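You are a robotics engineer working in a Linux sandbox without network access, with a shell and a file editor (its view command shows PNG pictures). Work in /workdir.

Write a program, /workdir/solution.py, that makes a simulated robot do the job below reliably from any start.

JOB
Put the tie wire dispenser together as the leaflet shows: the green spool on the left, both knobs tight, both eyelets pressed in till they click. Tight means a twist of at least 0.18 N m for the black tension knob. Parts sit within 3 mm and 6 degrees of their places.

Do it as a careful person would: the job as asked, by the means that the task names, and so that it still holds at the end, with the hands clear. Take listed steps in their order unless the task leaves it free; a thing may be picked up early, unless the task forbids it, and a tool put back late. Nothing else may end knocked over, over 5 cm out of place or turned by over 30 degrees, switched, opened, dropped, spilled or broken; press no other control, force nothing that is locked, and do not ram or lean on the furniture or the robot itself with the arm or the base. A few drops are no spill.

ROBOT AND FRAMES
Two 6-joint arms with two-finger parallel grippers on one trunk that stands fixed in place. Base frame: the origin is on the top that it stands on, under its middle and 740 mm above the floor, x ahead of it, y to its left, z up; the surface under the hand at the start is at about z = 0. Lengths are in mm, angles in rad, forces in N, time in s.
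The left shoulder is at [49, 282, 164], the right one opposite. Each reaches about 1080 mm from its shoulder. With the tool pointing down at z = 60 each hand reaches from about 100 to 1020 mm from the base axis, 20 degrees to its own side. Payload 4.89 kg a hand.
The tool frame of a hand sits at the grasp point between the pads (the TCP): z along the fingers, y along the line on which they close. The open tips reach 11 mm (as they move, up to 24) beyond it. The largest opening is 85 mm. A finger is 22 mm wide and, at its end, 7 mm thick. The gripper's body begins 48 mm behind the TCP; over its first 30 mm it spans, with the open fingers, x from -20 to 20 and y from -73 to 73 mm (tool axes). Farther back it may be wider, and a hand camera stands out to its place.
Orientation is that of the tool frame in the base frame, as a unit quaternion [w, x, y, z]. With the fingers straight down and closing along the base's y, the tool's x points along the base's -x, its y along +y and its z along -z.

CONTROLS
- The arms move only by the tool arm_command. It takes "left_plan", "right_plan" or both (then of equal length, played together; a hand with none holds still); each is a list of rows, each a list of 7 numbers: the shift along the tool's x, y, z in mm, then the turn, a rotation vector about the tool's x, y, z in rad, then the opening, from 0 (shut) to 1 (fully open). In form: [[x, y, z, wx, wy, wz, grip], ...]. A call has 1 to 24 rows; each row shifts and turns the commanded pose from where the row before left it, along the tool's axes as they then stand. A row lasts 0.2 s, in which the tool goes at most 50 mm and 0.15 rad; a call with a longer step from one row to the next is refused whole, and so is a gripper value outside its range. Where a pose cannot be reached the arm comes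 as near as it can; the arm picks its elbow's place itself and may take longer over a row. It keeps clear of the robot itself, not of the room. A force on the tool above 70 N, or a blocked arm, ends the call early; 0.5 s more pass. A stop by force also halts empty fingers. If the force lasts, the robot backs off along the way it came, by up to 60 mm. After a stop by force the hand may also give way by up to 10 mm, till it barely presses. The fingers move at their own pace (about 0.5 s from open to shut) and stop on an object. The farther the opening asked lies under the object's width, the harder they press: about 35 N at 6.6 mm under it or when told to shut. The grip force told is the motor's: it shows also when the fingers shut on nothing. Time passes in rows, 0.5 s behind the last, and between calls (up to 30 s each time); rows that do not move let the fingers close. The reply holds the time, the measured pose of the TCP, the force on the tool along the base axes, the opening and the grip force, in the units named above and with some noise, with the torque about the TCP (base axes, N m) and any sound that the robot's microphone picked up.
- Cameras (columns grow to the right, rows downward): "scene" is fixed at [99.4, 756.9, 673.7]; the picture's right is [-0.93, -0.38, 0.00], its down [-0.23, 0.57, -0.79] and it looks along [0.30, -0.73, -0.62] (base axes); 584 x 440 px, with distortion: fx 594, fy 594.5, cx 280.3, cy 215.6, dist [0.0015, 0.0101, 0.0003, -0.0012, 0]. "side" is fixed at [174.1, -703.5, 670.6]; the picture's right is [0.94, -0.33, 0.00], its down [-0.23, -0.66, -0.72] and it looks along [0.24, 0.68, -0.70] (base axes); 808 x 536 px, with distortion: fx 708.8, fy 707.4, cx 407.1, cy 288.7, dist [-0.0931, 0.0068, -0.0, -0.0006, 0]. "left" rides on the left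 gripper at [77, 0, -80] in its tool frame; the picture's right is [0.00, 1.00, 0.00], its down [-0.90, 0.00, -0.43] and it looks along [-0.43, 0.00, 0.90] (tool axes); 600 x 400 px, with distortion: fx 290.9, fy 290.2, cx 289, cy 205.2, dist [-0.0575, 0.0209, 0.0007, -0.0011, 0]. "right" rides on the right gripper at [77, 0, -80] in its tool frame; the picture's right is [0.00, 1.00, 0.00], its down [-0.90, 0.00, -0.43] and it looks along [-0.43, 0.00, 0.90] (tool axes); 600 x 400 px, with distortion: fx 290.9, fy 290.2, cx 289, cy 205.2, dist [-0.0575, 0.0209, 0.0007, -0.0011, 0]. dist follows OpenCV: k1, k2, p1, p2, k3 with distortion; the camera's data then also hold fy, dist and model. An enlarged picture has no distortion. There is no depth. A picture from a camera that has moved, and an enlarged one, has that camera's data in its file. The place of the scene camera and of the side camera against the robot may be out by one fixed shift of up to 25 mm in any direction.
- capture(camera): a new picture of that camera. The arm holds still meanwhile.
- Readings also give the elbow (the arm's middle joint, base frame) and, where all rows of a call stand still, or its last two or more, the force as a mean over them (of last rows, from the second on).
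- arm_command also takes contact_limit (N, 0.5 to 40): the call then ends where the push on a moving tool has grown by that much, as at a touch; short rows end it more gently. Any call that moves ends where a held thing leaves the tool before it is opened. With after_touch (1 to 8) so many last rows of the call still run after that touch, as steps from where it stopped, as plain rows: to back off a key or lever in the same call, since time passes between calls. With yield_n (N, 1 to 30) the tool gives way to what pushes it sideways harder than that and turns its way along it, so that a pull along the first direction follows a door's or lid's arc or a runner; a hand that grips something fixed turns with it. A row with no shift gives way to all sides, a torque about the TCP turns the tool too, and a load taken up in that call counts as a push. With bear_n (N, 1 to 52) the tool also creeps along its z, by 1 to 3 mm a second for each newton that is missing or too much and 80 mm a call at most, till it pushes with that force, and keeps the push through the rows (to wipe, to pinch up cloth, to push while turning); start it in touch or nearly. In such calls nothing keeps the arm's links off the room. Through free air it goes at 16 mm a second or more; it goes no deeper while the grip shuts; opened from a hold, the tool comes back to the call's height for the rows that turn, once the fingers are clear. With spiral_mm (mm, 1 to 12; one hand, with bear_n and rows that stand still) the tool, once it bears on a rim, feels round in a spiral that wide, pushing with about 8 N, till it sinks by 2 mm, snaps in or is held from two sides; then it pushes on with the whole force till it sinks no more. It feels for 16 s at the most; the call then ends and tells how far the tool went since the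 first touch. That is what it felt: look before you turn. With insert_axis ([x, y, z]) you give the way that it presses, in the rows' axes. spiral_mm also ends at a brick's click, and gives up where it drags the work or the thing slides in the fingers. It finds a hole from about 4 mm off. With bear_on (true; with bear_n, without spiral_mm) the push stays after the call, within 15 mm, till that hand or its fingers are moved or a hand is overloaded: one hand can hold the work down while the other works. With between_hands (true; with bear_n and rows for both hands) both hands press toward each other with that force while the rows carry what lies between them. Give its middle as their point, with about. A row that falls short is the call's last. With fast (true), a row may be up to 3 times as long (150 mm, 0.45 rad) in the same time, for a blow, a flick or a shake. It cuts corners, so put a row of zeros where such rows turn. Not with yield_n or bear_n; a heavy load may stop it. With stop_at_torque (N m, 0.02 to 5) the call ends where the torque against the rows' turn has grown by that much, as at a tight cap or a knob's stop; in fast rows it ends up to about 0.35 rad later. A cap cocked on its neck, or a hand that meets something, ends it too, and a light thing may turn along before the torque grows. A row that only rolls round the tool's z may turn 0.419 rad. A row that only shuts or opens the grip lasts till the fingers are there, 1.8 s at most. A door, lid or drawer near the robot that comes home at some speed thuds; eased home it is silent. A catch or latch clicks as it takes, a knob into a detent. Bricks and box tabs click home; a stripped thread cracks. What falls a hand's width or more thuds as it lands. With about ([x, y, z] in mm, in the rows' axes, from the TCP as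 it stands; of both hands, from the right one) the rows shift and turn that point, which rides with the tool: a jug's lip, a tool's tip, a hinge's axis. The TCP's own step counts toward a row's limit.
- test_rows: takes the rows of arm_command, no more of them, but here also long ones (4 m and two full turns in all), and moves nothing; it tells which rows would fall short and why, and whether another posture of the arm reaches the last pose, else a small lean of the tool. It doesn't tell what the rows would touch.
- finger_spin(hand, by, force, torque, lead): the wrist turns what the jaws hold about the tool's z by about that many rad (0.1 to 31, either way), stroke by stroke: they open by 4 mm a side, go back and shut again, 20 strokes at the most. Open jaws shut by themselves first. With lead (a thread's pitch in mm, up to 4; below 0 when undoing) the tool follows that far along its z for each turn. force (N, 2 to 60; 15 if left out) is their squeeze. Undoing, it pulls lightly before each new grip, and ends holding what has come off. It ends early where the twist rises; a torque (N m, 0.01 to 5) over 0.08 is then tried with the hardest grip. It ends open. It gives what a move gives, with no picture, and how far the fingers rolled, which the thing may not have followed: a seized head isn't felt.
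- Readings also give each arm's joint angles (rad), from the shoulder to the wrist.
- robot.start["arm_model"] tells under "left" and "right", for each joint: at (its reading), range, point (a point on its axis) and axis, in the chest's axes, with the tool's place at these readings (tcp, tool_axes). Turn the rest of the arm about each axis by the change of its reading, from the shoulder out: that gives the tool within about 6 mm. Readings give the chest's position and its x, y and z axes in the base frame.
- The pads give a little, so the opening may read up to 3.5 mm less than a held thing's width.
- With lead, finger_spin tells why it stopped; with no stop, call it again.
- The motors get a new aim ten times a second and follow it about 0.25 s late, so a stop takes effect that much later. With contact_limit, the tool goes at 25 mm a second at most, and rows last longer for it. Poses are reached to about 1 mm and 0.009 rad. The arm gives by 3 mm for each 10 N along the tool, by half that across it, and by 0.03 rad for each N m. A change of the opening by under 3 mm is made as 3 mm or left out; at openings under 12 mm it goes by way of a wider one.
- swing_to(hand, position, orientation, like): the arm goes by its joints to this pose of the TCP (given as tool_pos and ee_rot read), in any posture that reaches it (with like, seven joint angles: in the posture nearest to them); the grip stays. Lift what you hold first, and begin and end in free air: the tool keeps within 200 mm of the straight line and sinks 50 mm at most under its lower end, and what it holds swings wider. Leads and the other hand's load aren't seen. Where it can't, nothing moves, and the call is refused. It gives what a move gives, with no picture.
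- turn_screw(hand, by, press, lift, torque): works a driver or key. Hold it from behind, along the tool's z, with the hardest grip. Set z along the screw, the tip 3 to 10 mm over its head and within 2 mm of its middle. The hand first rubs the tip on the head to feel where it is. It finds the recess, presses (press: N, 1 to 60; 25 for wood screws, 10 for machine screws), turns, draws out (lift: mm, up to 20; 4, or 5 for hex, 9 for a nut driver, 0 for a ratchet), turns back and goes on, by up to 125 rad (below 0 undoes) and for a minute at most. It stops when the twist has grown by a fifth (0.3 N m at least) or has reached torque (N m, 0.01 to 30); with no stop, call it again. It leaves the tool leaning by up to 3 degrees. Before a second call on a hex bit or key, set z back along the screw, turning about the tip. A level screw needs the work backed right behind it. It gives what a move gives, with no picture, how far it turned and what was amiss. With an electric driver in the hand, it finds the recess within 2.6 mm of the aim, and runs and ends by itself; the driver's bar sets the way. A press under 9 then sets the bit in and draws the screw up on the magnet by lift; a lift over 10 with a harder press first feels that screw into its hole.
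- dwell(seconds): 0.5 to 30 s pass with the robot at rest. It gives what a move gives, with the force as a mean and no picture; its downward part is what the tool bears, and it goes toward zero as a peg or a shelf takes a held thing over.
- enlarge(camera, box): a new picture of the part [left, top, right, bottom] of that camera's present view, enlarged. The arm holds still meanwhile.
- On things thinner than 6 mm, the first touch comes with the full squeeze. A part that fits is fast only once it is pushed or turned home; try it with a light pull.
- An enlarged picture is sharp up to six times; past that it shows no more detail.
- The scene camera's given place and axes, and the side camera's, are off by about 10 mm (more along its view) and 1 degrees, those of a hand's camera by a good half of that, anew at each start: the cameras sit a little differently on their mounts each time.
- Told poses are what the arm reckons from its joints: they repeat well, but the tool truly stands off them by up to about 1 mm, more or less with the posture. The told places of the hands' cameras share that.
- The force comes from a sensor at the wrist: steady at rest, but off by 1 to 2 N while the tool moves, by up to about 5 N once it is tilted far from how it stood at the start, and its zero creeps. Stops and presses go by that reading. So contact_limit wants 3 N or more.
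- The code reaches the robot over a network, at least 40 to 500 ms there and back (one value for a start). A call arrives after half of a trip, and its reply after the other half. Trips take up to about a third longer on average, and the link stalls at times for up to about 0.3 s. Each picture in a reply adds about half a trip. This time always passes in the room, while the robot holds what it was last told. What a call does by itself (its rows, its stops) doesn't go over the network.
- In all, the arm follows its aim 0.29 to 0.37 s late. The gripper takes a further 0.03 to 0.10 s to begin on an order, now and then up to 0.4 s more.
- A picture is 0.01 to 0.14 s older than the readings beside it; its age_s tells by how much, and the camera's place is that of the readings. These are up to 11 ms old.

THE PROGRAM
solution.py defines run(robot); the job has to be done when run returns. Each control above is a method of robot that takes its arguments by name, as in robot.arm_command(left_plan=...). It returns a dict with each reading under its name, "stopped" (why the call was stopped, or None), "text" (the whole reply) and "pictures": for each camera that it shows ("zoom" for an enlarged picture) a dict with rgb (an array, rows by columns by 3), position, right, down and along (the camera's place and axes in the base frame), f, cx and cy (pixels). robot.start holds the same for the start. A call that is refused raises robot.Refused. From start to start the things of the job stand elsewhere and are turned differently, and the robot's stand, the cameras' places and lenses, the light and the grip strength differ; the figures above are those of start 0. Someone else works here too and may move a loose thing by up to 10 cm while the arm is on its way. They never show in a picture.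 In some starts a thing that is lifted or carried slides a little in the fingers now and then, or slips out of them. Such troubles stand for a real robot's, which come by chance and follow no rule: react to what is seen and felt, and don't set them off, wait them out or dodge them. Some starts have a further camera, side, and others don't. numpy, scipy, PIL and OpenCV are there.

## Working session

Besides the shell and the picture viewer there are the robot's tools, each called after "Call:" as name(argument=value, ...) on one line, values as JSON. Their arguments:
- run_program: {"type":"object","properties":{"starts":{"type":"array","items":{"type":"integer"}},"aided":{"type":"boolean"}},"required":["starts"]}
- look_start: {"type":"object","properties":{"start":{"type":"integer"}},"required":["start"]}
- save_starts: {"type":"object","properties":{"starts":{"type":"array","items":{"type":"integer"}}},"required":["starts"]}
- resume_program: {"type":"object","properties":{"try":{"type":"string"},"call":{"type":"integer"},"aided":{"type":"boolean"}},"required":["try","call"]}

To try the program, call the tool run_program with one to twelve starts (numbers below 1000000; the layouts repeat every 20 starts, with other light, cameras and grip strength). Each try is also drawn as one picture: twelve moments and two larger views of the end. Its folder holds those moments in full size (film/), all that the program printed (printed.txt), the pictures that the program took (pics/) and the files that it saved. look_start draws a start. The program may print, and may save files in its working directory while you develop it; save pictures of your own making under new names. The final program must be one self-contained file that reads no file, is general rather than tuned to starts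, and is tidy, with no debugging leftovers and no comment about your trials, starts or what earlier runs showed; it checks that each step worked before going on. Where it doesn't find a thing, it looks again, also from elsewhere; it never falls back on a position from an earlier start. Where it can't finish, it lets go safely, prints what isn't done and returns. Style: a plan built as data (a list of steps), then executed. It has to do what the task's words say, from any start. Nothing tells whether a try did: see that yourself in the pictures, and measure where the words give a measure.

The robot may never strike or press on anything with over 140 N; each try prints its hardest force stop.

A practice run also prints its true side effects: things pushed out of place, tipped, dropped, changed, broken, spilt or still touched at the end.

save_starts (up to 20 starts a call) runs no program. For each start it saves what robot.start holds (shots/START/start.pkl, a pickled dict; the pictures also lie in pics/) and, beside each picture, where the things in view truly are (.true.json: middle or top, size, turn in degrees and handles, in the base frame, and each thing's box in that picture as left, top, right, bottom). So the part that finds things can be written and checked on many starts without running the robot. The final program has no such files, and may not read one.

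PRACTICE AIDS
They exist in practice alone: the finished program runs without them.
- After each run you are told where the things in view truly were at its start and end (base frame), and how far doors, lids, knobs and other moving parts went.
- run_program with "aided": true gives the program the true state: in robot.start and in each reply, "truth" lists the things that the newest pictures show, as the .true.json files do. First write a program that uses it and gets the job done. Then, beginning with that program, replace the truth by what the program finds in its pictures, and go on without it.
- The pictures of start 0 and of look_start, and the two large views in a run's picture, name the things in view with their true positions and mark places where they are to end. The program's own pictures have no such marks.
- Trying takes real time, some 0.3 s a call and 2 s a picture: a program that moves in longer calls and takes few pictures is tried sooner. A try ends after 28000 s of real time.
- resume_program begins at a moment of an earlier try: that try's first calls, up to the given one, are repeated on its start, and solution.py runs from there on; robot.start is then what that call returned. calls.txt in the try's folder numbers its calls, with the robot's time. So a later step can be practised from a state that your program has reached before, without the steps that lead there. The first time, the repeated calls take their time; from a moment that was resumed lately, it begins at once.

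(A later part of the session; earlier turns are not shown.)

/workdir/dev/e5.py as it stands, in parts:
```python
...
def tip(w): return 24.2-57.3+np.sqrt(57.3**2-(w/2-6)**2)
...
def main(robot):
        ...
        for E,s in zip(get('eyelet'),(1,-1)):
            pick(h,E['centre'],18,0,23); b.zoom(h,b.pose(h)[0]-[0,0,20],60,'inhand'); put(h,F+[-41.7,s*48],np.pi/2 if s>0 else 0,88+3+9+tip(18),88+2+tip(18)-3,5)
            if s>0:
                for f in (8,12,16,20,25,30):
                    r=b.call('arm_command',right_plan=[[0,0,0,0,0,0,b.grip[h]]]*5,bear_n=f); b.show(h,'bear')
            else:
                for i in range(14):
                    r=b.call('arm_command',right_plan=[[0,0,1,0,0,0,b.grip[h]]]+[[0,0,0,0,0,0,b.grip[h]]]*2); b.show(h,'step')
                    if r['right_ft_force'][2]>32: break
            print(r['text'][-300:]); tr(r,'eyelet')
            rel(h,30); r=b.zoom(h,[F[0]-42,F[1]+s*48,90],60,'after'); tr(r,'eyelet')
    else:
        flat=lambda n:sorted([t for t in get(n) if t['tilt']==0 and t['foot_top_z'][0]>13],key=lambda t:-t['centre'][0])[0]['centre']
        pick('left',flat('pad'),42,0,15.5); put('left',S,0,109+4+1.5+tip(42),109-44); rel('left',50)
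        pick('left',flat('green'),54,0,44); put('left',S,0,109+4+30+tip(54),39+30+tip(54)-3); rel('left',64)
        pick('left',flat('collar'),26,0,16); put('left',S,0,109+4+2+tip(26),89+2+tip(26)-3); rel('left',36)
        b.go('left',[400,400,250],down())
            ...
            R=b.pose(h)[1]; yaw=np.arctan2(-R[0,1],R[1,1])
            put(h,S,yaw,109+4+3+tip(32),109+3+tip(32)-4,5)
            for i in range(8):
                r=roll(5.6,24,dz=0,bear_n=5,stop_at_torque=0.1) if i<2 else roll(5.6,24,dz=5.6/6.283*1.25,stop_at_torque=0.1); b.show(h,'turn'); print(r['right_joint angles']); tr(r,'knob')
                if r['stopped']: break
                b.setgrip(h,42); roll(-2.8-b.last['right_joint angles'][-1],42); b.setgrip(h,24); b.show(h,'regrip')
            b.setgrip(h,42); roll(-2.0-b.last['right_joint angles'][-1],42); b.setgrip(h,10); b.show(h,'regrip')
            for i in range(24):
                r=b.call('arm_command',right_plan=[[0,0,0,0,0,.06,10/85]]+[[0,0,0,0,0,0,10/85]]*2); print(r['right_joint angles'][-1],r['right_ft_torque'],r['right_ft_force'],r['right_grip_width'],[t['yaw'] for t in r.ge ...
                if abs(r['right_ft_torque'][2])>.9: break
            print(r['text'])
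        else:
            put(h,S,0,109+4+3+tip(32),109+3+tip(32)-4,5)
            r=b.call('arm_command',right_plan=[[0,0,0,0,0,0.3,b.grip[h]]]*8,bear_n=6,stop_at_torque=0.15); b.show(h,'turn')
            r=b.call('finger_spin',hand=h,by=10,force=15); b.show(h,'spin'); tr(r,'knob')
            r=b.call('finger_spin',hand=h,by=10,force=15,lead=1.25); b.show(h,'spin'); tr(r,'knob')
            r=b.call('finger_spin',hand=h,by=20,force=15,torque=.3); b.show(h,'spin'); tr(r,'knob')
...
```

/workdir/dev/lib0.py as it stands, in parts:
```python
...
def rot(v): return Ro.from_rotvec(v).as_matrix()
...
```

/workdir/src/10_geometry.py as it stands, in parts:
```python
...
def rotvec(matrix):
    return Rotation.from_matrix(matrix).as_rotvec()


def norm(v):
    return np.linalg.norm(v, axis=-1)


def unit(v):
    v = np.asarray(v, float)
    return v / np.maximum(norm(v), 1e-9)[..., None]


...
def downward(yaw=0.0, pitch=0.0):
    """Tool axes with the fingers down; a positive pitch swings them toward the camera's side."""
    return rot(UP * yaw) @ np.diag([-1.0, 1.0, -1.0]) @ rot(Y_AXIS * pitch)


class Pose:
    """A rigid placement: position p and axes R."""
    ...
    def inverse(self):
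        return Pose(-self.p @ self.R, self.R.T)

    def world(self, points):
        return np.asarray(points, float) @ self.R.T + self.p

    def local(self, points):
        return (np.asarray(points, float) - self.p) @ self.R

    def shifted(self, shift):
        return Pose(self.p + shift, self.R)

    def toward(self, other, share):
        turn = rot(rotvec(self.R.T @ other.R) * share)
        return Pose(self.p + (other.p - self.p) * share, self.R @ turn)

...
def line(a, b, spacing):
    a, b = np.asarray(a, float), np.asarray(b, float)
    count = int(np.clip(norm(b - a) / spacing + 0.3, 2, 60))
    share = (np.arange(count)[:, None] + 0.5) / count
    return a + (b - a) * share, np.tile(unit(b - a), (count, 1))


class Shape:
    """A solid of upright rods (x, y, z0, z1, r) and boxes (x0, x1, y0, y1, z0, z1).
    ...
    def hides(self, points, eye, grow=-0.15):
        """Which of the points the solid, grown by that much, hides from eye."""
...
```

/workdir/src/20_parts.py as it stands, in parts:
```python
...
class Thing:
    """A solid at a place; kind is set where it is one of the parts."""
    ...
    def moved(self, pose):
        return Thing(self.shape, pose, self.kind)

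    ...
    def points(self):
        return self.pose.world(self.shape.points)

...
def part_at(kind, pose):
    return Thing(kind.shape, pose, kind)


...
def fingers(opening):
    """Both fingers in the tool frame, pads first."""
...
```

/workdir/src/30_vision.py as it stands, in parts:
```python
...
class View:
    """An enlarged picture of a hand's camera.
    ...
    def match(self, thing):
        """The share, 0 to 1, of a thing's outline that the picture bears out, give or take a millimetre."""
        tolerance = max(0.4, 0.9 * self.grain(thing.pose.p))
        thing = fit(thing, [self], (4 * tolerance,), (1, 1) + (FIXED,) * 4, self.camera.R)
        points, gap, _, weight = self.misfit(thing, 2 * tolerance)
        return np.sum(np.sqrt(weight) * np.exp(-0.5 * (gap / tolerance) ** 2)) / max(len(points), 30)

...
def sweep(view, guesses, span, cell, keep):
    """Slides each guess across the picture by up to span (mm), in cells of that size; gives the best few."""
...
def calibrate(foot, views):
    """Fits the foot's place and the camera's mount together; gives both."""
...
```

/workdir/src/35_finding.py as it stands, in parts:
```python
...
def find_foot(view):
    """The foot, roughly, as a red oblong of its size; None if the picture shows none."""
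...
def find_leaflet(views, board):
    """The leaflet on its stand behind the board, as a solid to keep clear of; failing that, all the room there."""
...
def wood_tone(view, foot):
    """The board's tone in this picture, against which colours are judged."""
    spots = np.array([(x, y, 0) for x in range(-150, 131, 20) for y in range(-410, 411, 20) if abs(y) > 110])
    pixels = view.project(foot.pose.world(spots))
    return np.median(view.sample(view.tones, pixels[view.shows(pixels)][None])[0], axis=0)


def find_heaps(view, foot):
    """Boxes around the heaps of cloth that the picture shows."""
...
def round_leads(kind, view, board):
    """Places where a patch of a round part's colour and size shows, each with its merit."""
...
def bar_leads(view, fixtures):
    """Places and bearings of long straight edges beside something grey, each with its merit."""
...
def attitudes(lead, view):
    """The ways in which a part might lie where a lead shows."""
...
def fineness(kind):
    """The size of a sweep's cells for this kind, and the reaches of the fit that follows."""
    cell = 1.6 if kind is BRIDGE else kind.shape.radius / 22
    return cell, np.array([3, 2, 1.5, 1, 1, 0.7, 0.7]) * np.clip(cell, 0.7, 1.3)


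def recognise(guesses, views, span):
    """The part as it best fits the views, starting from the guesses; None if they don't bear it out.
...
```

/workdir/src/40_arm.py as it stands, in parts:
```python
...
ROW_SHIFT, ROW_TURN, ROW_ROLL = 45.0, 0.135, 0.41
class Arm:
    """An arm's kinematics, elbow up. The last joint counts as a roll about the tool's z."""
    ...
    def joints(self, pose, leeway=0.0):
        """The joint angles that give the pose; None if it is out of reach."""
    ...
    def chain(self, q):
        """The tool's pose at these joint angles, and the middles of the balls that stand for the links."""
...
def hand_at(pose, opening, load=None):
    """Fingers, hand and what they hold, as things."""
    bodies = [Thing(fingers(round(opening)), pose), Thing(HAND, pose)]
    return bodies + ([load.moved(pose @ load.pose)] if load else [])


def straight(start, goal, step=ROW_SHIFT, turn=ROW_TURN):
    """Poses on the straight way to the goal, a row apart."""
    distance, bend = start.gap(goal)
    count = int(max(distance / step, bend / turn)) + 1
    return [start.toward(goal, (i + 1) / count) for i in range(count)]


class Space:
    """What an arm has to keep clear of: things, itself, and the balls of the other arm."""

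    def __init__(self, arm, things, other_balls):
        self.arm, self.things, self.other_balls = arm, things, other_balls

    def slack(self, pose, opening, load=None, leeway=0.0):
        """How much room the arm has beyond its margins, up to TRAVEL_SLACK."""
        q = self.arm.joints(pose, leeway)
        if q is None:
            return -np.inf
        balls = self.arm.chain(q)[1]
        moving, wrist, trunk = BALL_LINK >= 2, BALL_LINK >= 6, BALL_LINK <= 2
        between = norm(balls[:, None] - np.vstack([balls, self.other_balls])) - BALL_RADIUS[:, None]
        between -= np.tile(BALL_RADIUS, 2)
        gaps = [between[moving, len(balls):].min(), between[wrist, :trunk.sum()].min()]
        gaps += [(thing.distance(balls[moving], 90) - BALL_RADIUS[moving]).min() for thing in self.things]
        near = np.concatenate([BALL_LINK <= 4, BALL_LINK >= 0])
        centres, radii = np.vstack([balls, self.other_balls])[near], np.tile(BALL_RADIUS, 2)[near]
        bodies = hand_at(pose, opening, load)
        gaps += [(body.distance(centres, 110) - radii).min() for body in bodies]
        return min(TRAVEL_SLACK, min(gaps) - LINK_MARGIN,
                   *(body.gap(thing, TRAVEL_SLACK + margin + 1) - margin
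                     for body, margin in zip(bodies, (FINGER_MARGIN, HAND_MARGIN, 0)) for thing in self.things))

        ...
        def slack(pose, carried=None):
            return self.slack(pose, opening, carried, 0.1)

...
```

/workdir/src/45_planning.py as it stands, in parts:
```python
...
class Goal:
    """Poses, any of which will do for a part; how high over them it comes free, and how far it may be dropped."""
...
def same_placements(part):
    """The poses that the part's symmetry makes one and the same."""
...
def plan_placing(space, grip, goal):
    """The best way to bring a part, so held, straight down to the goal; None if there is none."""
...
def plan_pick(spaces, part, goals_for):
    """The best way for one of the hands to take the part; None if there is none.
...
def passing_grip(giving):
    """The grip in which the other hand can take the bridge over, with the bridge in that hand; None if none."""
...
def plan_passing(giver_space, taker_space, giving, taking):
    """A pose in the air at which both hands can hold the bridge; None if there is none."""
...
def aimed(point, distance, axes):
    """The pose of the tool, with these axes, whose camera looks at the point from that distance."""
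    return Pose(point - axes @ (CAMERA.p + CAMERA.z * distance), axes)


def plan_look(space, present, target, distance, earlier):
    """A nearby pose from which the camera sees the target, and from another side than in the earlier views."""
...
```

```bash
cd /workdir && cat > src/50_robot.py <<'EOF'


# ---------------------------------------------------------------------------
# A hand: moving, gripping and taking pictures
# ---------------------------------------------------------------------------
MAX_ROWS = 24


class Mishap(Exception):
    """Something didn't go as planned, and the step has to be taken up afresh."""


class Hand:
    """One arm with its gripper and its camera."""

    def __init__(self, robot, name, readings):
        self.robot, self.name, self.readings = robot, name, readings
        self.arm = Arm(1 if name == "left" else -1)
        self.lens = robot.start["pictures"][name]
        self.opening = MAX_OPENING      # as last asked for
        self.kind = self.grip = None    # of the part that it holds
        self.mount, self.wood = Pose(), (0, 0, 0)
        self.foot = None                # as this hand's camera has it
        self.biases = []                # of the pictures' told places against the readings
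        self.sounds = []

    def reading(self, name):
        return np.array(self.readings[f"{self.name}_{name}"], float)

    @property
    def pose(self):
        bias = np.median(self.biases[-9:], axis=0) if self.biases else 0
        return Pose(self.reading("tool_pos") + bias, Rotation.from_quat(np.roll(self.reading("ee_rot"), -1)).as_matrix())

    @property
    def width(self):
        return float(np.clip(self.reading("grip_width"), 0, MAX_OPENING))

    @property
    def load(self):
        return self.grip and part_at(self.kind, self.grip.held)

    @property
    def roll(self):
        return -self.arm.side * self.reading("joint angles")[-1]

    def bodies(self):
        return hand_at(self.pose, self.width, self.load)

    def balls(self):
        return self.arm.chain([*np.delete(self.reading("joint angles"), 2)[:5], self.roll])[1]

    def holds(self):
        """Whether the fingers are pressing on something as wide as the part they were to take."""
        return bool(self.grip and -4 < self.width - self.grip.width < 2.5 and self.reading("grip_force") > 5)

    def row(self, shift=(0, 0, 0), turn=(0, 0, 0)):
        return [*map(float, shift), *map(float, turn), float(self.opening / MAX_OPENING)]

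    def rows(self, poses):
        return [self.row(a.local(b.p), rotvec(a.R.T @ b.R)) for a, b in zip([self.pose] + poses, poses)]

    def command(self, rows, **options):
        """Plays the rows and tells whether they were stopped; a part that slips out is a mishap."""
        reply = self.robot.arm_command(**{f"{self.name}_plan": rows}, **options)
        self.readings.update(reply)
        self.sounds.append(str(reply.get("heard", "")))
        if self.grip and not self.holds():
            raise Mishap(f"the {self.kind.name} is no longer in the {self.name} hand")
        return bool(reply["stopped"])

    def follow(self, path, **options):
        """Goes through the poses, one a row. Tells whether a stop that was asked for came; any other is a mishap."""
        while path:
            lead_in = straight(self.pose, path[0], 49, 0.148)
            if len(lead_in) > 2:
                raise Mishap(f"the {self.name} arm fell short")
            count = MAX_ROWS - len(lead_in) + 1
            if self.command(self.rows(lead_in + path[1:count]), **options):
                if not options:
                    raise Mishap(f"the {self.name} arm was stopped: {self.readings['stopped']}")
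                return True
            path = path[count:]
        return False

    def reaches(self, path):
        """Whether the robot holds that it can follow the path."""
        every = len(path) // (MAX_ROWS - 2) + 1
        reply = self.robot.test_rows(**{f"{self.name}_plan": self.rows(path[every - 1:-1:every] + path[-1:])})
        return "fall short" not in reply["text"]

    def move(self, goal, step=20.0, **options):
        return self.follow(straight(self.pose, goal, step), **options)

    def settle(self, goal, tolerance=0.35):
        """Goes straight to the goal and corrects till the hand stands on it."""
        for _ in range(5):
            self.move(goal)
            error, turn = self.pose.gap(goal)
            if norm(np.cross(self.pose.p - goal.p, goal.z)) < tolerance and error < 3 * tolerance and turn < 0.012:
                return
        if error > 2.5:
            raise Mishap(f"the {self.name} arm can't get to its place")

    def touch(self, goal, force=6.0):
        """Feels its way straight to the goal; gives the distance by which a touch left it short."""
        self.move(goal, 4.5, contact_limit=force)
        return norm(self.pose.p - goal.p)

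    def open_to(self, opening):
        self.grip, self.opening = None, min(opening, MAX_OPENING)
        self.command([self.row()])

    def take(self, kind, grip):
        """Shuts the fingers on a part; tells whether they have it."""
        self.open_to(grip.width - 10 if grip.width > 24 else 0)
        self.kind, self.grip = kind, grip
        if not self.holds():
            self.grip = None
        return bool(self.grip)

    def picture(self, point=None, span=0.0):
        """An enlarged picture that takes in span mm around the point, or all that the camera sees."""
        size = np.array(self.lens["rgb"].shape[1::-1])
        middle, half = size / 2, size / 2
        if point is not None:
            seen = (self.pose @ CAMERA @ self.mount).local(point)
            ray = seen[:2] / max(seen[2], 1)
            ray *= 1 + self.lens.get("dist", [0])[0] * min(ray @ ray, 1)
            half = half * np.clip(self.lens["f"] * span / max(seen[2], 1) / size[1], 1 / 6, 1)
            middle = np.clip(ray * self.lens["f"] + [self.lens["cx"], self.lens["cy"]], half, size - half)
        box = [int(round(x)) for x in (*(middle - half), *(middle + half))]
        return self.robot.enlarge(camera=self.name, box=box)["pictures"]["zoom"]

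    def view(self, point=None, span=0.0, screens=()):
        view = View(self.picture(point, span), self.mount, self.wood)
        view.tool = view.told @ CAMERA.inverse()
        view.screens = [Thing(fingers(round(self.width)), view.tool), *screens]
        self.biases.append(view.tool.p - self.reading("tool_pos"))
        return view

    def rest(self):
        """Lets the arm come to rest, as it must before a picture."""
        self.command([self.row()])
EOF
cat > src/55_bench.py <<'EOF'


# ---------------------------------------------------------------------------
# The bench: what is known of it, getting about over it, and looking at it
# ---------------------------------------------------------------------------
# Places of a camera from the foot (ahead, out to its own side, up), with the tool's pitch.
VIEWPOINTS = ((-60, 290, 520, 0.25), (-10, 150, 470, 0.3), (-130, 420, 450, 0.3), (60, 380, 490, 0.4))
# Yaw, pitch and distance of the looks at the foot by which a camera's mount is found.
CALIBRATION_LOOKS = ((0, 0.45, 340), (-1.3, 0, 250), (0, -0.25, 250), (1.3, 0, 250))
CLEAR_HEIGHT = 400.0


class Bench:
    """Both hands and the things around them."""

    def __init__(self, robot):
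        readings = dict(robot.start)
        self.hands = [Hand(robot, name, readings) for name in ("left", "right")]
        self.fixtures = [Thing(shape, Pose()) for shape in (TABLE, WALL, MAST)]
        self.board = self.foot = None
        self.clutter = []       # the leaflet, and heaps of cloth
        self.loose = []         # parts that lie about
        self.filled = []        # seats that have their part
        self.doubted = []       # parts seen from afar that a close look didn't bear out
        self.barred = []        # hands and poses that the robot declined

    def other(self, hand):
        return self.hands[hand is self.hands[0]]

    def mounted(self, foot):
        return [part_at(seat.kind, foot.pose @ seat.pose) for seat in self.filled]

    def things(self, hand, without=None):
        """All that is known to be on the bench, as this hand has it."""
        foot = hand.foot or self.foot
        dispenser = [self.board, foot, *self.mounted(foot)] if foot else []
        return self.fixtures + self.clutter + dispenser + [part for part in self.loose if part is not without]

    def space(self, hand, without=None, alone=False):
        """What the hand has to keep clear of; alone, if the other is taken to be out of the way."""
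        other = self.other(hand)
        return Space(hand.arm, self.things(hand, without) + ([] if alone else other.bodies()),
                     other.balls() + 1000 * alone * UP, [pose for whose, pose in self.barred if whose is hand])

    def travel(self, hand, goal, opening=None, onward=()):
        """Goes to the goal by a clear way, having made sure that the arm can also go onward from there."""
        widest = max(hand.width, opening or 0)
        routes = list(itertools.islice(self.space(hand).routes(hand.pose, goal, widest, hand.load), 0, 7, 3))
        for route in routes:
            if hand.reaches(route + list(onward)):
                hand.opening = opening or hand.opening
                hand.follow(route)
                hand.follow(straight(hand.pose, goal) + [goal])
                return
        self.barred.append((hand, [goal, *onward][-1]))
        raise Mishap(f"the {hand.name} hand has no clear way")

    def viewpoint(self, hand, index=0):
        ahead, aside, height, pitch = VIEWPOINTS[index]
        x, y, _ = self.board.pose.p if self.board else (350, 0, 0)
        return aimed(np.array([x + ahead, y + hand.arm.side * aside, height]), 0, downward(0, pitch))

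    def park(self, hand, index=0):
        if hand.pose.gap(self.viewpoint(hand, index))[0] > 10:
            self.travel(hand, self.viewpoint(hand, index), None if hand.grip else MAX_OPENING)

    def look(self, hand, point, span, without=None, screens=()):
        """A view of that span around the point, with whatever may stand in its way."""
        sight = line(hand.pose.world(CAMERA.p), point, 20)[0]
        things = [thing for thing in self.things(hand, without) if thing not in (self.board, self.fixtures[0])]
        things += [self.board.moved(self.board.pose.shifted(-3 * UP)), *self.other(hand).bodies()[:2], *screens]
        return hand.view(point, span, [thing for thing in things if thing.distance(sight, span).min() < span])

    def survey(self):
        """Finds the foot, sets each camera by it, and finds the leaflet, other clutter and the parts."""
        for hand in self.hands:
            hand.move(hand.pose.shifted(UP * max(CLEAR_HEIGHT - hand.pose.p[2], 0)), 40)
        wide = self.sight_foot()
        self.board = Thing(BOARD, self.foot.pose)
        self.clutter = [find_leaflet([], self.board)]
        for hand in self.hands:
            self.set_camera(hand)
            self.park(hand)
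        self.foot = self.hands[0].foot.moved(self.hands[0].foot.pose.toward(self.hands[1].foot.pose, 0.5))
        self.board = Thing(BOARD, Pose([*self.foot.pose.p[:2], BOARD_TOP], self.foot.pose.R))
        for hand in self.hands:
            hand.wood = hand.wood + wood_tone(hand.view(), self.board)
        wide = [hand.view() for hand in self.hands]
        self.clutter = [find_leaflet(wide, self.board)] + [heap for view in wide for heap in find_heaps(view, self.foot)]
        self.search(KINDS)

    def sight_foot(self):
        for index in range(len(VIEWPOINTS)):
            for hand in self.hands:
                self.park(hand, index)
            for hand in self.hands:
                self.foot = find_foot(hand.view())
                if self.foot:
                    return
        raise Mishap("the dispenser's foot is nowhere to be seen")

    def set_camera(self, hand):
        """Finds how the camera sits on its mount, and the foot's exact place, from several sides."""
        self.park(self.other(hand))
        middle, views = self.foot.pose.world([0, 0, 26]), []
        for yaw, pitch, distance in CALIBRATION_LOOKS:
            self.travel(hand, aimed(middle, distance, downward(hand.arm.side * yaw, pitch)))
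            views.append(hand.view(middle, 210))
        foot, mount = calibrate(self.foot, views)
        if min(view.match(foot) for view in views) < 0.45:
            raise Mishap(f"the {hand.name} camera doesn't make out the foot")
        hand.foot, hand.mount = foot, mount

    def missing(self, kind):
        return kind.count - sum(x.kind is kind for x in self.loose + self.filled + [h for h in self.hands if h.grip])

    def search(self, kinds):
        """Looks from one viewpoint after another till all parts of these kinds are accounted for."""
        for index in range(len(VIEWPOINTS)):
            if not any(self.missing(kind) for kind in kinds):
                return
            for hand in self.hands:
                self.park(hand, index)
            tiles = [(hand, hand.view([self.board.pose.p[0] + ahead, hand.pose.p[1], 0], 400 + 30 * index))
                     for hand in self.hands for ahead in (-130, 110)]
            for kind in kinds:
                self.follow_leads(kind, tiles, self.missing(kind) + 3 + 2 * index)

    def follow_leads(self, kind, tiles, tries):
        """Enlarges the likeliest signs of a kind of part, and notes the parts that they turn out to be."""
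        leads = []
        for hand, tile in tiles if self.missing(kind) else ():
            found = bar_leads(tile, [self.board, self.foot]) if kind is BRIDGE else round_leads(kind, tile, self.board)
            for merit, lead in found:
                unlikely = any(thing.hides(lead.pose.p[None], tile.camera.p, 8)[0]
                               for thing in self.clutter + self.doubted + [self.foot])
                leads.append((merit * (0.3 if unlikely else 1), hand, tile, lead))
        tried = []
        for _, hand, tile, lead in sorted(leads, key=lambda entry: -entry[0]):
            if not self.missing(kind) or len(tried) == tries:
                return
            known = self.loose + self.mounted(self.foot)
            if (any(norm(lead.pose.p - spot) < 0.6 * kind.width for spot in tried)
                    or any(part.hides(lead.pose.p[None], tile.camera.p, 2)[0] for part in known)):
                continue
            tried.append(lead.pose.p)
            view = self.look(hand, lead.pose.p, 3 * kind.shape.radius + 20)
            part = recognise(attitudes(lead, view), [view], 0.8 * kind.shape.radius)
            if part and -15 < part.pose.p[2] < 130 and all(norm(part.pose.p - x.pose.p) > 9 for x in known):
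                self.loose.append(part)

    def inspect(self, hand, part):
        """Looks at a loose part from close by and from several sides; gives it as it truly lies."""
        self.park(self.other(hand))
        kind, views, lead = part.kind, [], part
        for _ in range(3):
            tool = plan_look(self.space(hand, part), hand.pose, lead, 195 + kind.shape.radius, views)
            if tool is None:
                break
            self.travel(hand, tool, MAX_OPENING)
            views.append(self.look(hand, lead.pose.p, 2.2 * kind.shape.radius + 36, part))
            found = recognise(attitudes(lead, views[-1]), views[-2:], 30)
            lead = found or lead
            if found and len(views) > 1:
                found = come_to_rest(found, [self.fixtures[0], self.board, hand.foot], views[-1].camera.p)
                self.loose[self.loose.index(part)] = found
                return found
            if lead is part and len(views) > 1:
                break
        self.loose.remove(part)
        self.doubted.append(part)
        raise Mishap(f"the {kind.name} isn't where it was seen")
EOF
cat > src/60_job.py <<'EOF'


# ---------------------------------------------------------------------------
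# Handling the parts
# ---------------------------------------------------------------------------
THREAD_PITCH = 1.25
WOUND_BACK, STROKE = -2.8, 5.6      # the wrist's roll before a stroke, and the length of one
FREE_RUN = 27.0                     # rad that a started knob turns before it may begin to bear
TIGHT, ENOUGH = 0.26, 0.22          # N m: the twist aimed at, and the least that counts


@dataclass(frozen=True, eq=False)
class Seat:
    """A part's place in the foot's frame; how high over it the part comes free, and how far it may be dropped."""
    kind: Kind
    pose: Pose
    entry: float
    drop: float = 0.0
    on: "Seat" = None       # the part that takes it, if not the foot


class Fitter(Bench):
    """Fetches the parts and fits them."""

    def __init__(self, robot):
        super().__init__(robot)
        self.last_hand = self.hands[1]

    # ----- where a part may go

    def seat_goal(self, seat):
        poses = [pose for pose in same_placements(part_at(seat.kind, self.foot.pose @ seat.pose)) if pose.z[2] > 0]
        return Goal(poses, seat.entry, seat.drop, roll=WOUND_BACK if seat.kind is KNOB else None)

    def free_spots(self, side, without=None):
        """Points on the bare board, the roomiest and handiest for that side first."""
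        spots = self.board.pose.world([(x, y, 0) for x in range(-100, 101, 20) for y in range(-380, 381, 20)])
        room = np.min([thing.distance(spots + 25 * UP) for thing in self.things(self.hands[0], without)
                       if thing not in (self.board, self.fixtures[0])], axis=0)
        bumps = Thing(Shape(boxes=BOARD.boxes[1:].reshape(-1, 6)), self.board.pose).distance(spots)
        cost = 0.003 * norm(spots[:, :2] - [370, side * 220]) - np.minimum(room, 95) / 30 - np.minimum(bumps, 45) / 12
        return spots[np.argsort(cost)]

    def staging_goals(self, part):
        """Goals on the board for a round part to be gripped anew: standing, and lying."""
        kind, spot = part.kind, self.free_spots(np.sign(part.pose.p[1]), part)[0]
        standing = [Pose(spot + UP * kind.stand, rot(UP * yaw)) for yaw in YAWS]
        lying = [Pose(spot + UP * kind.width / 2, rot(UP * yaw) @ rot(Y_AXIS * lean))
                 for yaw in YAWS for lean in (np.pi / 2, -np.pi / 2)]
        return Goal(standing, 0, 1.5), Goal(lying, 0, 1.5)

    def plan_fetch(self, part, seat, goal, usual):
        """The best way to take the part toward its goal, if need be by way of another grip."""
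        standing, lying = self.staging_goals(part)

        def goals_for(grip):
            tilt = abs(grip.tilt)
            if part.kind is BRIDGE:
                return [(goal, 2 * tilt)] if grip.face == "top" else [(None, 3 if grip.face == "side" else 6)]
            direct = [(goal, 1.5 * tilt ** 2)] if tilt <= (MAX_LEAN if seat.drop > 2 else 0) else []
            if tilt < MAX_LEAN:
                return direct + [(standing, 3 + 2 * tilt ** 2 + 4 * (tilt == 0))]
            return [(lying, 8 + 2 * (tilt - np.pi / 2) ** 2)] if part.pose.z[2] < -0.3 else []

        spaces = {hand: (self.space(hand, part, alone=True), 0 if hand is usual else 1.5) for hand in self.hands}
        pick = plan_pick(spaces, part, goals_for)
        if pick is None:
            self.loose.append(self.loose.pop(self.loose.index(part)))
            raise Mishap(f"there is no room to grip the {part.kind.name}")
        return pick

    # ----- fetching

    def fetch(self, seat):
        """Gets a part for the seat into a hand, held so that it can be fitted; gives that hand."""
        goal = self.seat_goal(seat)
        for _ in range(4):
            if not any(part.kind is seat.kind for part in self.loose):
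                self.search([seat.kind])
            part = next((part for part in self.loose if part.kind is seat.kind), None)
            if part is None:
                raise Mishap(f"no {seat.kind.name} is to be seen")
            usual = self.hands[int(part.pose.p[1] < 0)]
            part = self.inspect(usual, part)
            pick = self.plan_fetch(part, seat, goal, usual)
            hand = self.last_hand = pick.hand
            self.park(self.other(hand))
            self.grasp(hand, pick.part, pick.grip, pick.opening, part)
            self.loose.remove(part)
            hand.move(hand.pose.shifted(UP * 40), 10)
            if pick.goal is None:
                hand = self.pass_bridge(hand)
            if pick.goal in (goal, None):
                return hand
            self.set_down(hand, pick.goal)
        raise Mishap(f"the {seat.kind.name} can't be had in a fit grip")

    def grasp(self, hand, part, grip, opening, known_as=None):
        """Comes near, takes a last look, and closes the fingers on the part."""
        kind, tool = part.kind, grip.tool(part.pose)
        self.travel(hand, tool.shifted(-tool.z * APPROACH), opening, [tool])
        view = self.look(hand, part.pose.p, 2.2 * kind.shape.radius + 20, known_as)
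        stiffness = (0, 0, 30 if known_as else 0, FIXED, FIXED, 0) if kind is BRIDGE else (0, 0, 30) + (FIXED,) * 3
        seen = refit(part, view, 6, stiffness, np.eye(3) if known_as else part.pose.R)
        if view.match(seen) < 0.45:
            raise Mishap(f"the {kind.name} has been moved")
        tool = grip.tool(seen.pose)
        hand.settle(tool.shifted(-tool.z * (14 + kind.height)))
        short = hand.touch(tool)
        if short > 2.5 or not hand.take(kind, grip):
            hand.open_to(opening)
            hand.move(tool.shifted(-tool.z * APPROACH))
            raise Mishap(f"the fingers missed the {kind.name}")

    def set_down(self, hand, goal):
        """Puts the held part down at the goal on the board, and notes it there."""
        placing = self.carry(hand, goal)
        kind, tool = hand.kind, hand.grip.tool(placing.pose)
        hand.settle(tool.shifted(UP * 10), 1.0)
        hand.touch(tool.shifted(-UP * 4), 5)
        self.loose.insert(0, hand.bodies()[2])
        self.let_go(hand, 40)

    def let_go(self, hand, rise):
        hand.open_to(hand.width + 12)
        hand.move(hand.pose.shifted(UP * rise))

    def pass_bridge(self, giver):
        """Passes the bridge from hand to hand till one has it from the top; gives that hand."""
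        while giver.grip.face != "top":
            taker, taking = self.other(giver), passing_grip(giver.grip)
            meeting = taking and plan_passing(self.space(giver, alone=True), self.space(taker, alone=True),
                                              giver.grip, taking)
            if not meeting:
                raise Mishap("the hands can't meet over the bridge")
            self.travel(giver, giver.grip.tool(meeting.pose))
            self.measure_load(giver)
            self.grasp(taker, giver.bodies()[2], taking, taking.width + 18)
            giver.open_to(giver.width + 12)
            giver.move(giver.pose.shifted(-giver.pose.z * (APPROACH + 20)))
            self.park(giver)
            giver = self.last_hand = taker
        return giver

    # ----- bringing a part to its seat

    def measure_load(self, hand):
        """Sees how the part sits in the fingers; gives the angle by which that differs from what was thought."""
        held = hand.bodies()[2]
        view = self.look(hand, held.pose.p, 2.2 * held.shape.radius + 14)
        seen = fit_held(held, view)
        if seen is None:
            raise Mishap(f"the {hand.kind.name} can't be made out in the fingers")
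        before, hand.grip = hand.grip, replace(hand.grip, held=view.tool.inverse() @ seen.pose)
        return before.held.gap(hand.grip.held)[1]

    def carry(self, hand, goal):
        """Carries the held part to just beside and over the goal, and measures it there; gives the placing."""
        for _ in range(3):
            space = self.space(hand)
            placing = plan_placing(space, hand.grip, goal)
            if placing is None:
                raise Mishap(f"there is no room to put the {hand.kind.name} down so held")
            tool = hand.grip.tool(placing.pose)
            aside = -unit(np.cross(tool.R[:, 1], UP)) * np.sign(np.cross(tool.R[:, 1], UP) @ tool.R[:, 0])
            aside *= 0 if hand.kind is BRIDGE or not goal.entry else hand.kind.width / 2 + 10
            hovers = [tool.shifted(aside * share + UP * (goal.entry + rise)) for rise in (16, 30, 45) for share in (1, 0)]
            self.travel(hand, max(hovers, key=lambda pose: min(space.slack(pose, hand.width, hand.load), 6)))
            if self.measure_load(hand) < 0.12:
                break
        return placing

    def measure_dispenser(self, hand, seat):
        """The foot's frame, as the thing that takes this seat's part shows it from where the hand is."""
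        point = hand.foot.pose.world(seat.pose.p)
        offset = seat.on.pose if seat.on else Pose()
        view = self.look(hand, (point + hand.foot.pose.world(offset.p)) / 2, 170, screens=hand.bodies()[2:])
        expected = Thing(seat.on.kind.shape if seat.on else FOOT, hand.foot.pose @ offset)
        view.screens = [s for s in view.screens if s.shape is not expected.shape]
        seen = refit(expected, view, 6, (0, 0, 10, FIXED, FIXED, 0))
        if view.match(seen) < 0.35:
            raise Mishap("the dispenser can't be made out")
        if not seat.on:
            hand.foot = seen
        return seen.pose @ offset.inverse()

    def put_in(self, seat, depth, force):
        """Fetches the part and lowers it till it is at least that deep past its entry; gives the hand, still shut."""
        hand = self.fetch(seat)
        goal = self.seat_goal(seat)
        for attempt in range(3):
            placing = self.carry(hand, goal)
            frame = self.measure_dispenser(hand, seat)
            tool = hand.grip.tool(frame @ self.foot.pose.inverse() @ placing.pose)
            above = tool.shifted(UP * (seat.entry + 4))
            hand.move(above.shifted(UP * max(hand.pose.p[2] - above.p[2], 0)))
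            hand.settle(above, 0.3)
            hand.touch(tool.shifted(UP * (placing.drop or -2)), force)
            if attempt and hand.pose.p[2] - tool.p[2] > seat.entry - depth:
                hand.command([hand.row()] * 2, bear_n=9, spiral_mm=3, insert_axis=list(map(float, -UP @ tool.R)))
            if hand.pose.p[2] - tool.p[2] <= seat.entry - depth:
                return hand, tool
            hand.move(above.shifted(UP * 10), 8)
        raise Mishap(f"the {seat.kind.name} doesn't go in")

    def confirm(self, hand, seat, lowest=-2.5, highest=2.5):
        """Lets go, and makes sure by a look that the part sits on its seat, or within that range over it."""
        self.let_go(hand, seat.entry + 45)
        hand.rest()
        expected = part_at(seat.kind, hand.foot.pose @ seat.pose.shifted(UP * (lowest + highest) / 2))
        view = self.look(hand, expected.pose.p, 2.2 * seat.kind.shape.radius + 30)
        seen = refit(expected, view, 6, (2, 2, 0, FIXED, FIXED, 0))
        offset = hand.foot.pose.local(seen.pose.p) - seat.pose.p
        if view.match(seen) < 0.45 or norm(offset[:2]) > 2.8 or not lowest < offset[2] < highest:
            self.loose.insert(0, expected.moved(expected.pose.shifted(UP * seat.entry / 3)))
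            raise Mishap(f"the {seat.kind.name} doesn't sit right")
        self.filled.append(seat)

    def stand_over(self, seat, roll, opening, rise):
        """Brings a hand upright over a filled seat; gives it, and the tool's pose with the TCP at the seat."""
        hand = self.last_hand
        self.park(self.other(hand))
        tool = Pose(hand.foot.pose.world(seat.pose.p), downward())
        tool = tool @ Pose(R=rot(UP * (roll - hand.arm.joints(tool)[5])))
        self.travel(hand, tool.shifted(UP * rise), opening)
        return hand, Pose(self.measure_dispenser(hand, seat).world(seat.pose.p), tool.R)

    # ----- the actions of the plan

    def slide_on(self, seat):
        """Slides a ring or a spool down its spindle."""
        hand, _ = self.put_in(seat, seat.entry - seat.drop - 3, 8)
        self.confirm(hand, seat)

    def set_in(self, seat):
        """Sets the bridge into its sockets, or an eyelet into its hole."""
        hand, _ = self.put_in(seat, seat.entry - 3, 6)
        self.confirm(hand, seat, -2.5, 3.5)

    def start_thread(self, seat):
        """Sets a knob on its stud and turns it till a light pull shows that the thread has taken."""
        hand, tool = self.put_in(seat, -2.5, 5)
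        stud = Pose((tool @ hand.grip.held).p)
        about_stud = stud.inverse() @ hand.pose
        for _ in range(2):
            hand.follow([stud @ Pose(R=rot(-UP * turn)) @ about_stud for turn in np.arange(1, 20) * ROW_TURN], bear_n=5)
            about_stud = stud.inverse() @ hand.pose
        hand.command([hand.row(-UP @ hand.pose.R * 2)] * 2 + [hand.row()] * 3)
        if hand.reading("ft_force")[2] > -3.5:
            raise Mishap("the knob's thread hasn't taken")
        hand.open_to(hand.width + 12)
        self.confirm(hand, seat, -2.5, seat.entry + 2.5)

    def tighten(self, seat):
        """Turns a started knob, stroke by stroke, till the twist at the wrist shows it tight."""
        loose, firm = KNOB.width + 12, KNOB.width - 5
        hand, tool = self.stand_over(seat, WOUND_BACK, loose, 75)
        tool = tool.shifted(UP * (tip(KNOB.width) - 2.5))
        hand.settle(tool.shifted(UP * 22))
        if hand.touch(tool) > 3:
            raise Mishap("the fingers don't pass the knob")
        turned, bearing = 0.0, False
        while turned < 3 * FREE_RUN:
            rate = 0.04 if bearing else 0.13 if turned > FREE_RUN else 0.4
            hand.command([hand.row()] * 2)
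            idle, start = hand.reading("ft_torque")[2], hand.roll
            hand.opening = 0 if bearing else firm
            stroke = [hand.row(UP * rate * THREAD_PITCH / (2 * np.pi), UP * rate)] * min(int(STROKE / rate), MAX_ROWS - 1)
            stopped = hand.command([hand.row()] + stroke, stop_at_torque=TIGHT if bearing else 0.11)
            twist = hand.reading("ft_torque")[2] - idle
            if abs(hand.width - KNOB.width) > 3:
                raise Mishap("the fingers don't find the knob")
            if bearing and stopped and twist >= ENOUGH:
                return self.let_go(hand, 45)
            turned, bearing = turned + hand.roll - start, stopped or twist > 0.11
            hand.opening = loose
            back = straight(hand.pose, tool)[-1]
            count = int((hand.roll - WOUND_BACK) / ROW_ROLL) + 1
            hand.command([hand.row(), hand.row(hand.pose.local(tool.p))]
                         + [hand.row(turn=UP * (WOUND_BACK - hand.roll) / count)] * count)
        raise Mishap("the knob doesn't get tight")

    def press_home(self, seat):
        """Presses an eyelet with the shut fingertips till it clicks."""
        hand, tool = self.stand_over(seat, self.last_hand.roll, EYELET.width + 12, 70)
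        hand.open_to(0)
        tool = tool.shifted(UP * (EYELET.height / 2 + tip(0)))
        for force in (24, 32, 40):
            hand.settle(tool.shifted(UP * 6), 0.5)
            if hand.touch(tool.shifted(-UP * 3), 4) > 7.5:
                raise Mishap("the eyelet stands too high to be pressed")
            hand.sounds.clear()
            hand.command([hand.row()] * 8, bear_n=force)
            hand.move(tool.shifted(UP * 10), 5)
            if any("snap" in sound or "click" in sound for sound in hand.sounds):
                return hand.move(tool.shifted(UP * 50))
        raise Mishap("the eyelet doesn't click")

    def clear_hands(self, _=None):
        for hand in (self.last_hand, self.other(self.last_hand)):
            self.park(hand)

    # ----- after a mishap

    def recover(self):
        """Draws both hands back, and lays down on the board what they still hold."""
        for hand in self.hands:
            if not hand.holds():
                hand.open_to(hand.width + 10 if hand.width > 3 else 0)
            if hand.pose.p[2] < 200:
                hand.move(hand.pose.shifted(UP * (200 - hand.pose.p[2])), 15)
        for hand in self.hands:
            if hand.grip:
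                self.park(self.other(hand))
                part = hand.bodies()[2]
                spot = self.free_spots(hand.arm.side)[0]
                poses = [Pose(spot + UP * (part.pose.p[2] - part.points[:, 2].min()), rot(UP * yaw) @ part.pose.R)
                         for yaw in YAWS]
                placing = plan_placing(self.space(hand), hand.grip, Goal(poses, 0, 30))
                tool = hand.grip.tool(placing.pose if placing else poses[0])
                self.travel(hand, tool.shifted(UP * 45))
                hand.touch(tool.shifted(-UP * 20), 5)
                self.loose.insert(0, hand.bodies()[2])
                self.let_go(hand, 60)
EOF
cat > src/70_plan.py <<'EOF'


# ---------------------------------------------------------------------------
# The plan
# ---------------------------------------------------------------------------
SIDES = (("left", 1), ("right", -1))
ATTEMPTS = 8


@dataclass(frozen=True)
class Step:
    name: str
    action: object
    seat: Seat = None


def on_spindle(kind, side, height, drop):
    return Seat(kind, Pose([SPINDLE_X, side * SPINDLE_Y, height]), SPINDLE_TOP + kind.stand - height, drop)


def build_plan():
    """The leaflet's steps, in its order."""
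    bridge = Seat(BRIDGE, Pose([SOCKET_X, 0, 70]), 15)
    plan = [Step("look the bench over", Fitter.survey)]
    plan += [Step(f"{name} brake pad", Fitter.slide_on, on_spindle(PAD, side, 20.5, 39)) for name, side in SIDES]
    plan += [Step("green spool on the left", Fitter.slide_on, on_spindle(GREEN_SPOOL, 1, 50, 6)),
             Step("bare spool on the right", Fitter.slide_on, on_spindle(BARE_SPOOL, -1, 50, 6))]
    plan += [Step(f"{name} thrust collar", Fitter.slide_on, on_spindle(COLLAR, side, 81, 6)) for name, side in SIDES]
    for name, side in SIDES:
        knob = on_spindle(KNOB, side, 97.5, 0)
        plan += [Step(f"{name} knob started", Fitter.start_thread, knob), Step(f"{name} knob tight", Fitter.tighten, knob)]
    plan += [Step("guide bridge", Fitter.set_in, bridge)]
    for name, side in SIDES:
        eyelet = Seat(EYELET, Pose([SOCKET_X, side * EYELET_HOLE_Y, 79]), 7, 1, bridge)
        plan += [Step(f"{name} eyelet set in", Fitter.set_in, eyelet),
                 Step(f"{name} eyelet clicked home", Fitter.press_home, eyelet)]
    return plan + [Step("hands clear", Fitter.clear_hands)]


def carry_out(fitter, step, troubles):
    """Does a step, taking it up afresh after each mishap; tells whether it got done."""
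    for attempt in range(ATTEMPTS):
        try:
            if attempt:
                fitter.recover()
            step.action(fitter, *[step.seat] if step.seat else [])
            return True
        except troubles as trouble:
            print(f"{step.name}: {trouble}")
    return False


def run(robot):
    fitter, plan, troubles = Fitter(robot), build_plan(), (Mishap, robot.Refused)
    for index, step in enumerate(plan):
        if not carry_out(fitter, step, troubles):
            for ending in (Step("let go", Fitter.recover), plan[-1]):
                carry_out(fitter, ending, troubles)
            print("Not done:", ", ".join(step.name for step in plan[index:-1]))
            return
    print("The dispenser is put together.")
EOF
cat >> src/35_finding.py <<'EOF'


def refit(thing, view, span, stiffness, axes=np.eye(3)):
    """A thing whose place is known to within span, as it best fits the view."""
    cell, reaches = fineness(thing.kind or BRIDGE)
    starts = [thing]
    for seen in sweep(view, [thing], span, min(cell, 0.8), 1):
        ray, free = seen.pose.p - view.camera.p, 1 / (np.array(stiffness[:3]) + 0.3)
        weights = axes @ np.diag(1 / free) @ axes.T
        starts.append(thing.moved(seen.pose.shifted(ray * ((thing.pose.p - seen.pose.p) @ weights @ ray) / (ray @ weights @ ray))))
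    return max((fit(start, [view], reaches[1:], stiffness, axes) for start in starts), key=view.match)


def fit_held(part, view):
    """A part in the fingers, which may have slid or swung between them; None if the view doesn't bear it out."""
    tool, pivot = view.tool, Pose(view.tool.world([0, 0, 15]), view.tool.R)
    guesses = [part.moved(pivot @ Pose(R=rot(Y_AXIS * swing)) @ pivot.inverse() @ part.pose)
               for swing in (0, -0.1, 0.1, -0.25, 0.25, -0.45, 0.45)]
    fits = [refit(guess, view, 8, (0.3, 1, 0.5, 10, 0.5, 10), tool.R) for guess in guesses]
    best = max(fits, key=lambda seen: view.match(seen) - 0.25 * seen.pose.gap(part.pose)[1])
    return best if view.match(best) > 0.45 else None


def come_to_rest(part, supports, eye):
    """The part moved along the line of sight onto what bears it, if that takes no more than 3 mm."""
    gap = min(support.distance(part.points).min() for support in supports) - 0.2
    ray = part.pose.p - eye
    return part.moved(part.pose.shifted(ray * gap / -ray[2])) if abs(gap) < 3 else part
EOF
python - <<'EOF'
s=open('/workdir/src/40_arm.py').read()
s=s.replace('''things, itself, and the balls of the other arm."""

    def __init__(self, arm, things, other_balls):
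        self.arm, self.things, self.other_balls = arm, things, other_balls
''','''things, itself, the balls of the other arm, and poses that are barred."""

    def __init__(self, arm, things, other_balls, barred=()):
        self.arm, self.things, self.other_balls, self.barred = arm, things, other_balls, barred
''')
s=s.replace('''        if q is None:
            return -np.inf
        balls''','''        if q is None or any(np.all(np.less(pose.gap(barred), (15, 0.15))) for barred in self.barred):
            return -np.inf
        balls''')
open('/workdir/src/40_arm.py','w').write(s)
EOF
```

```text
(no output)
```

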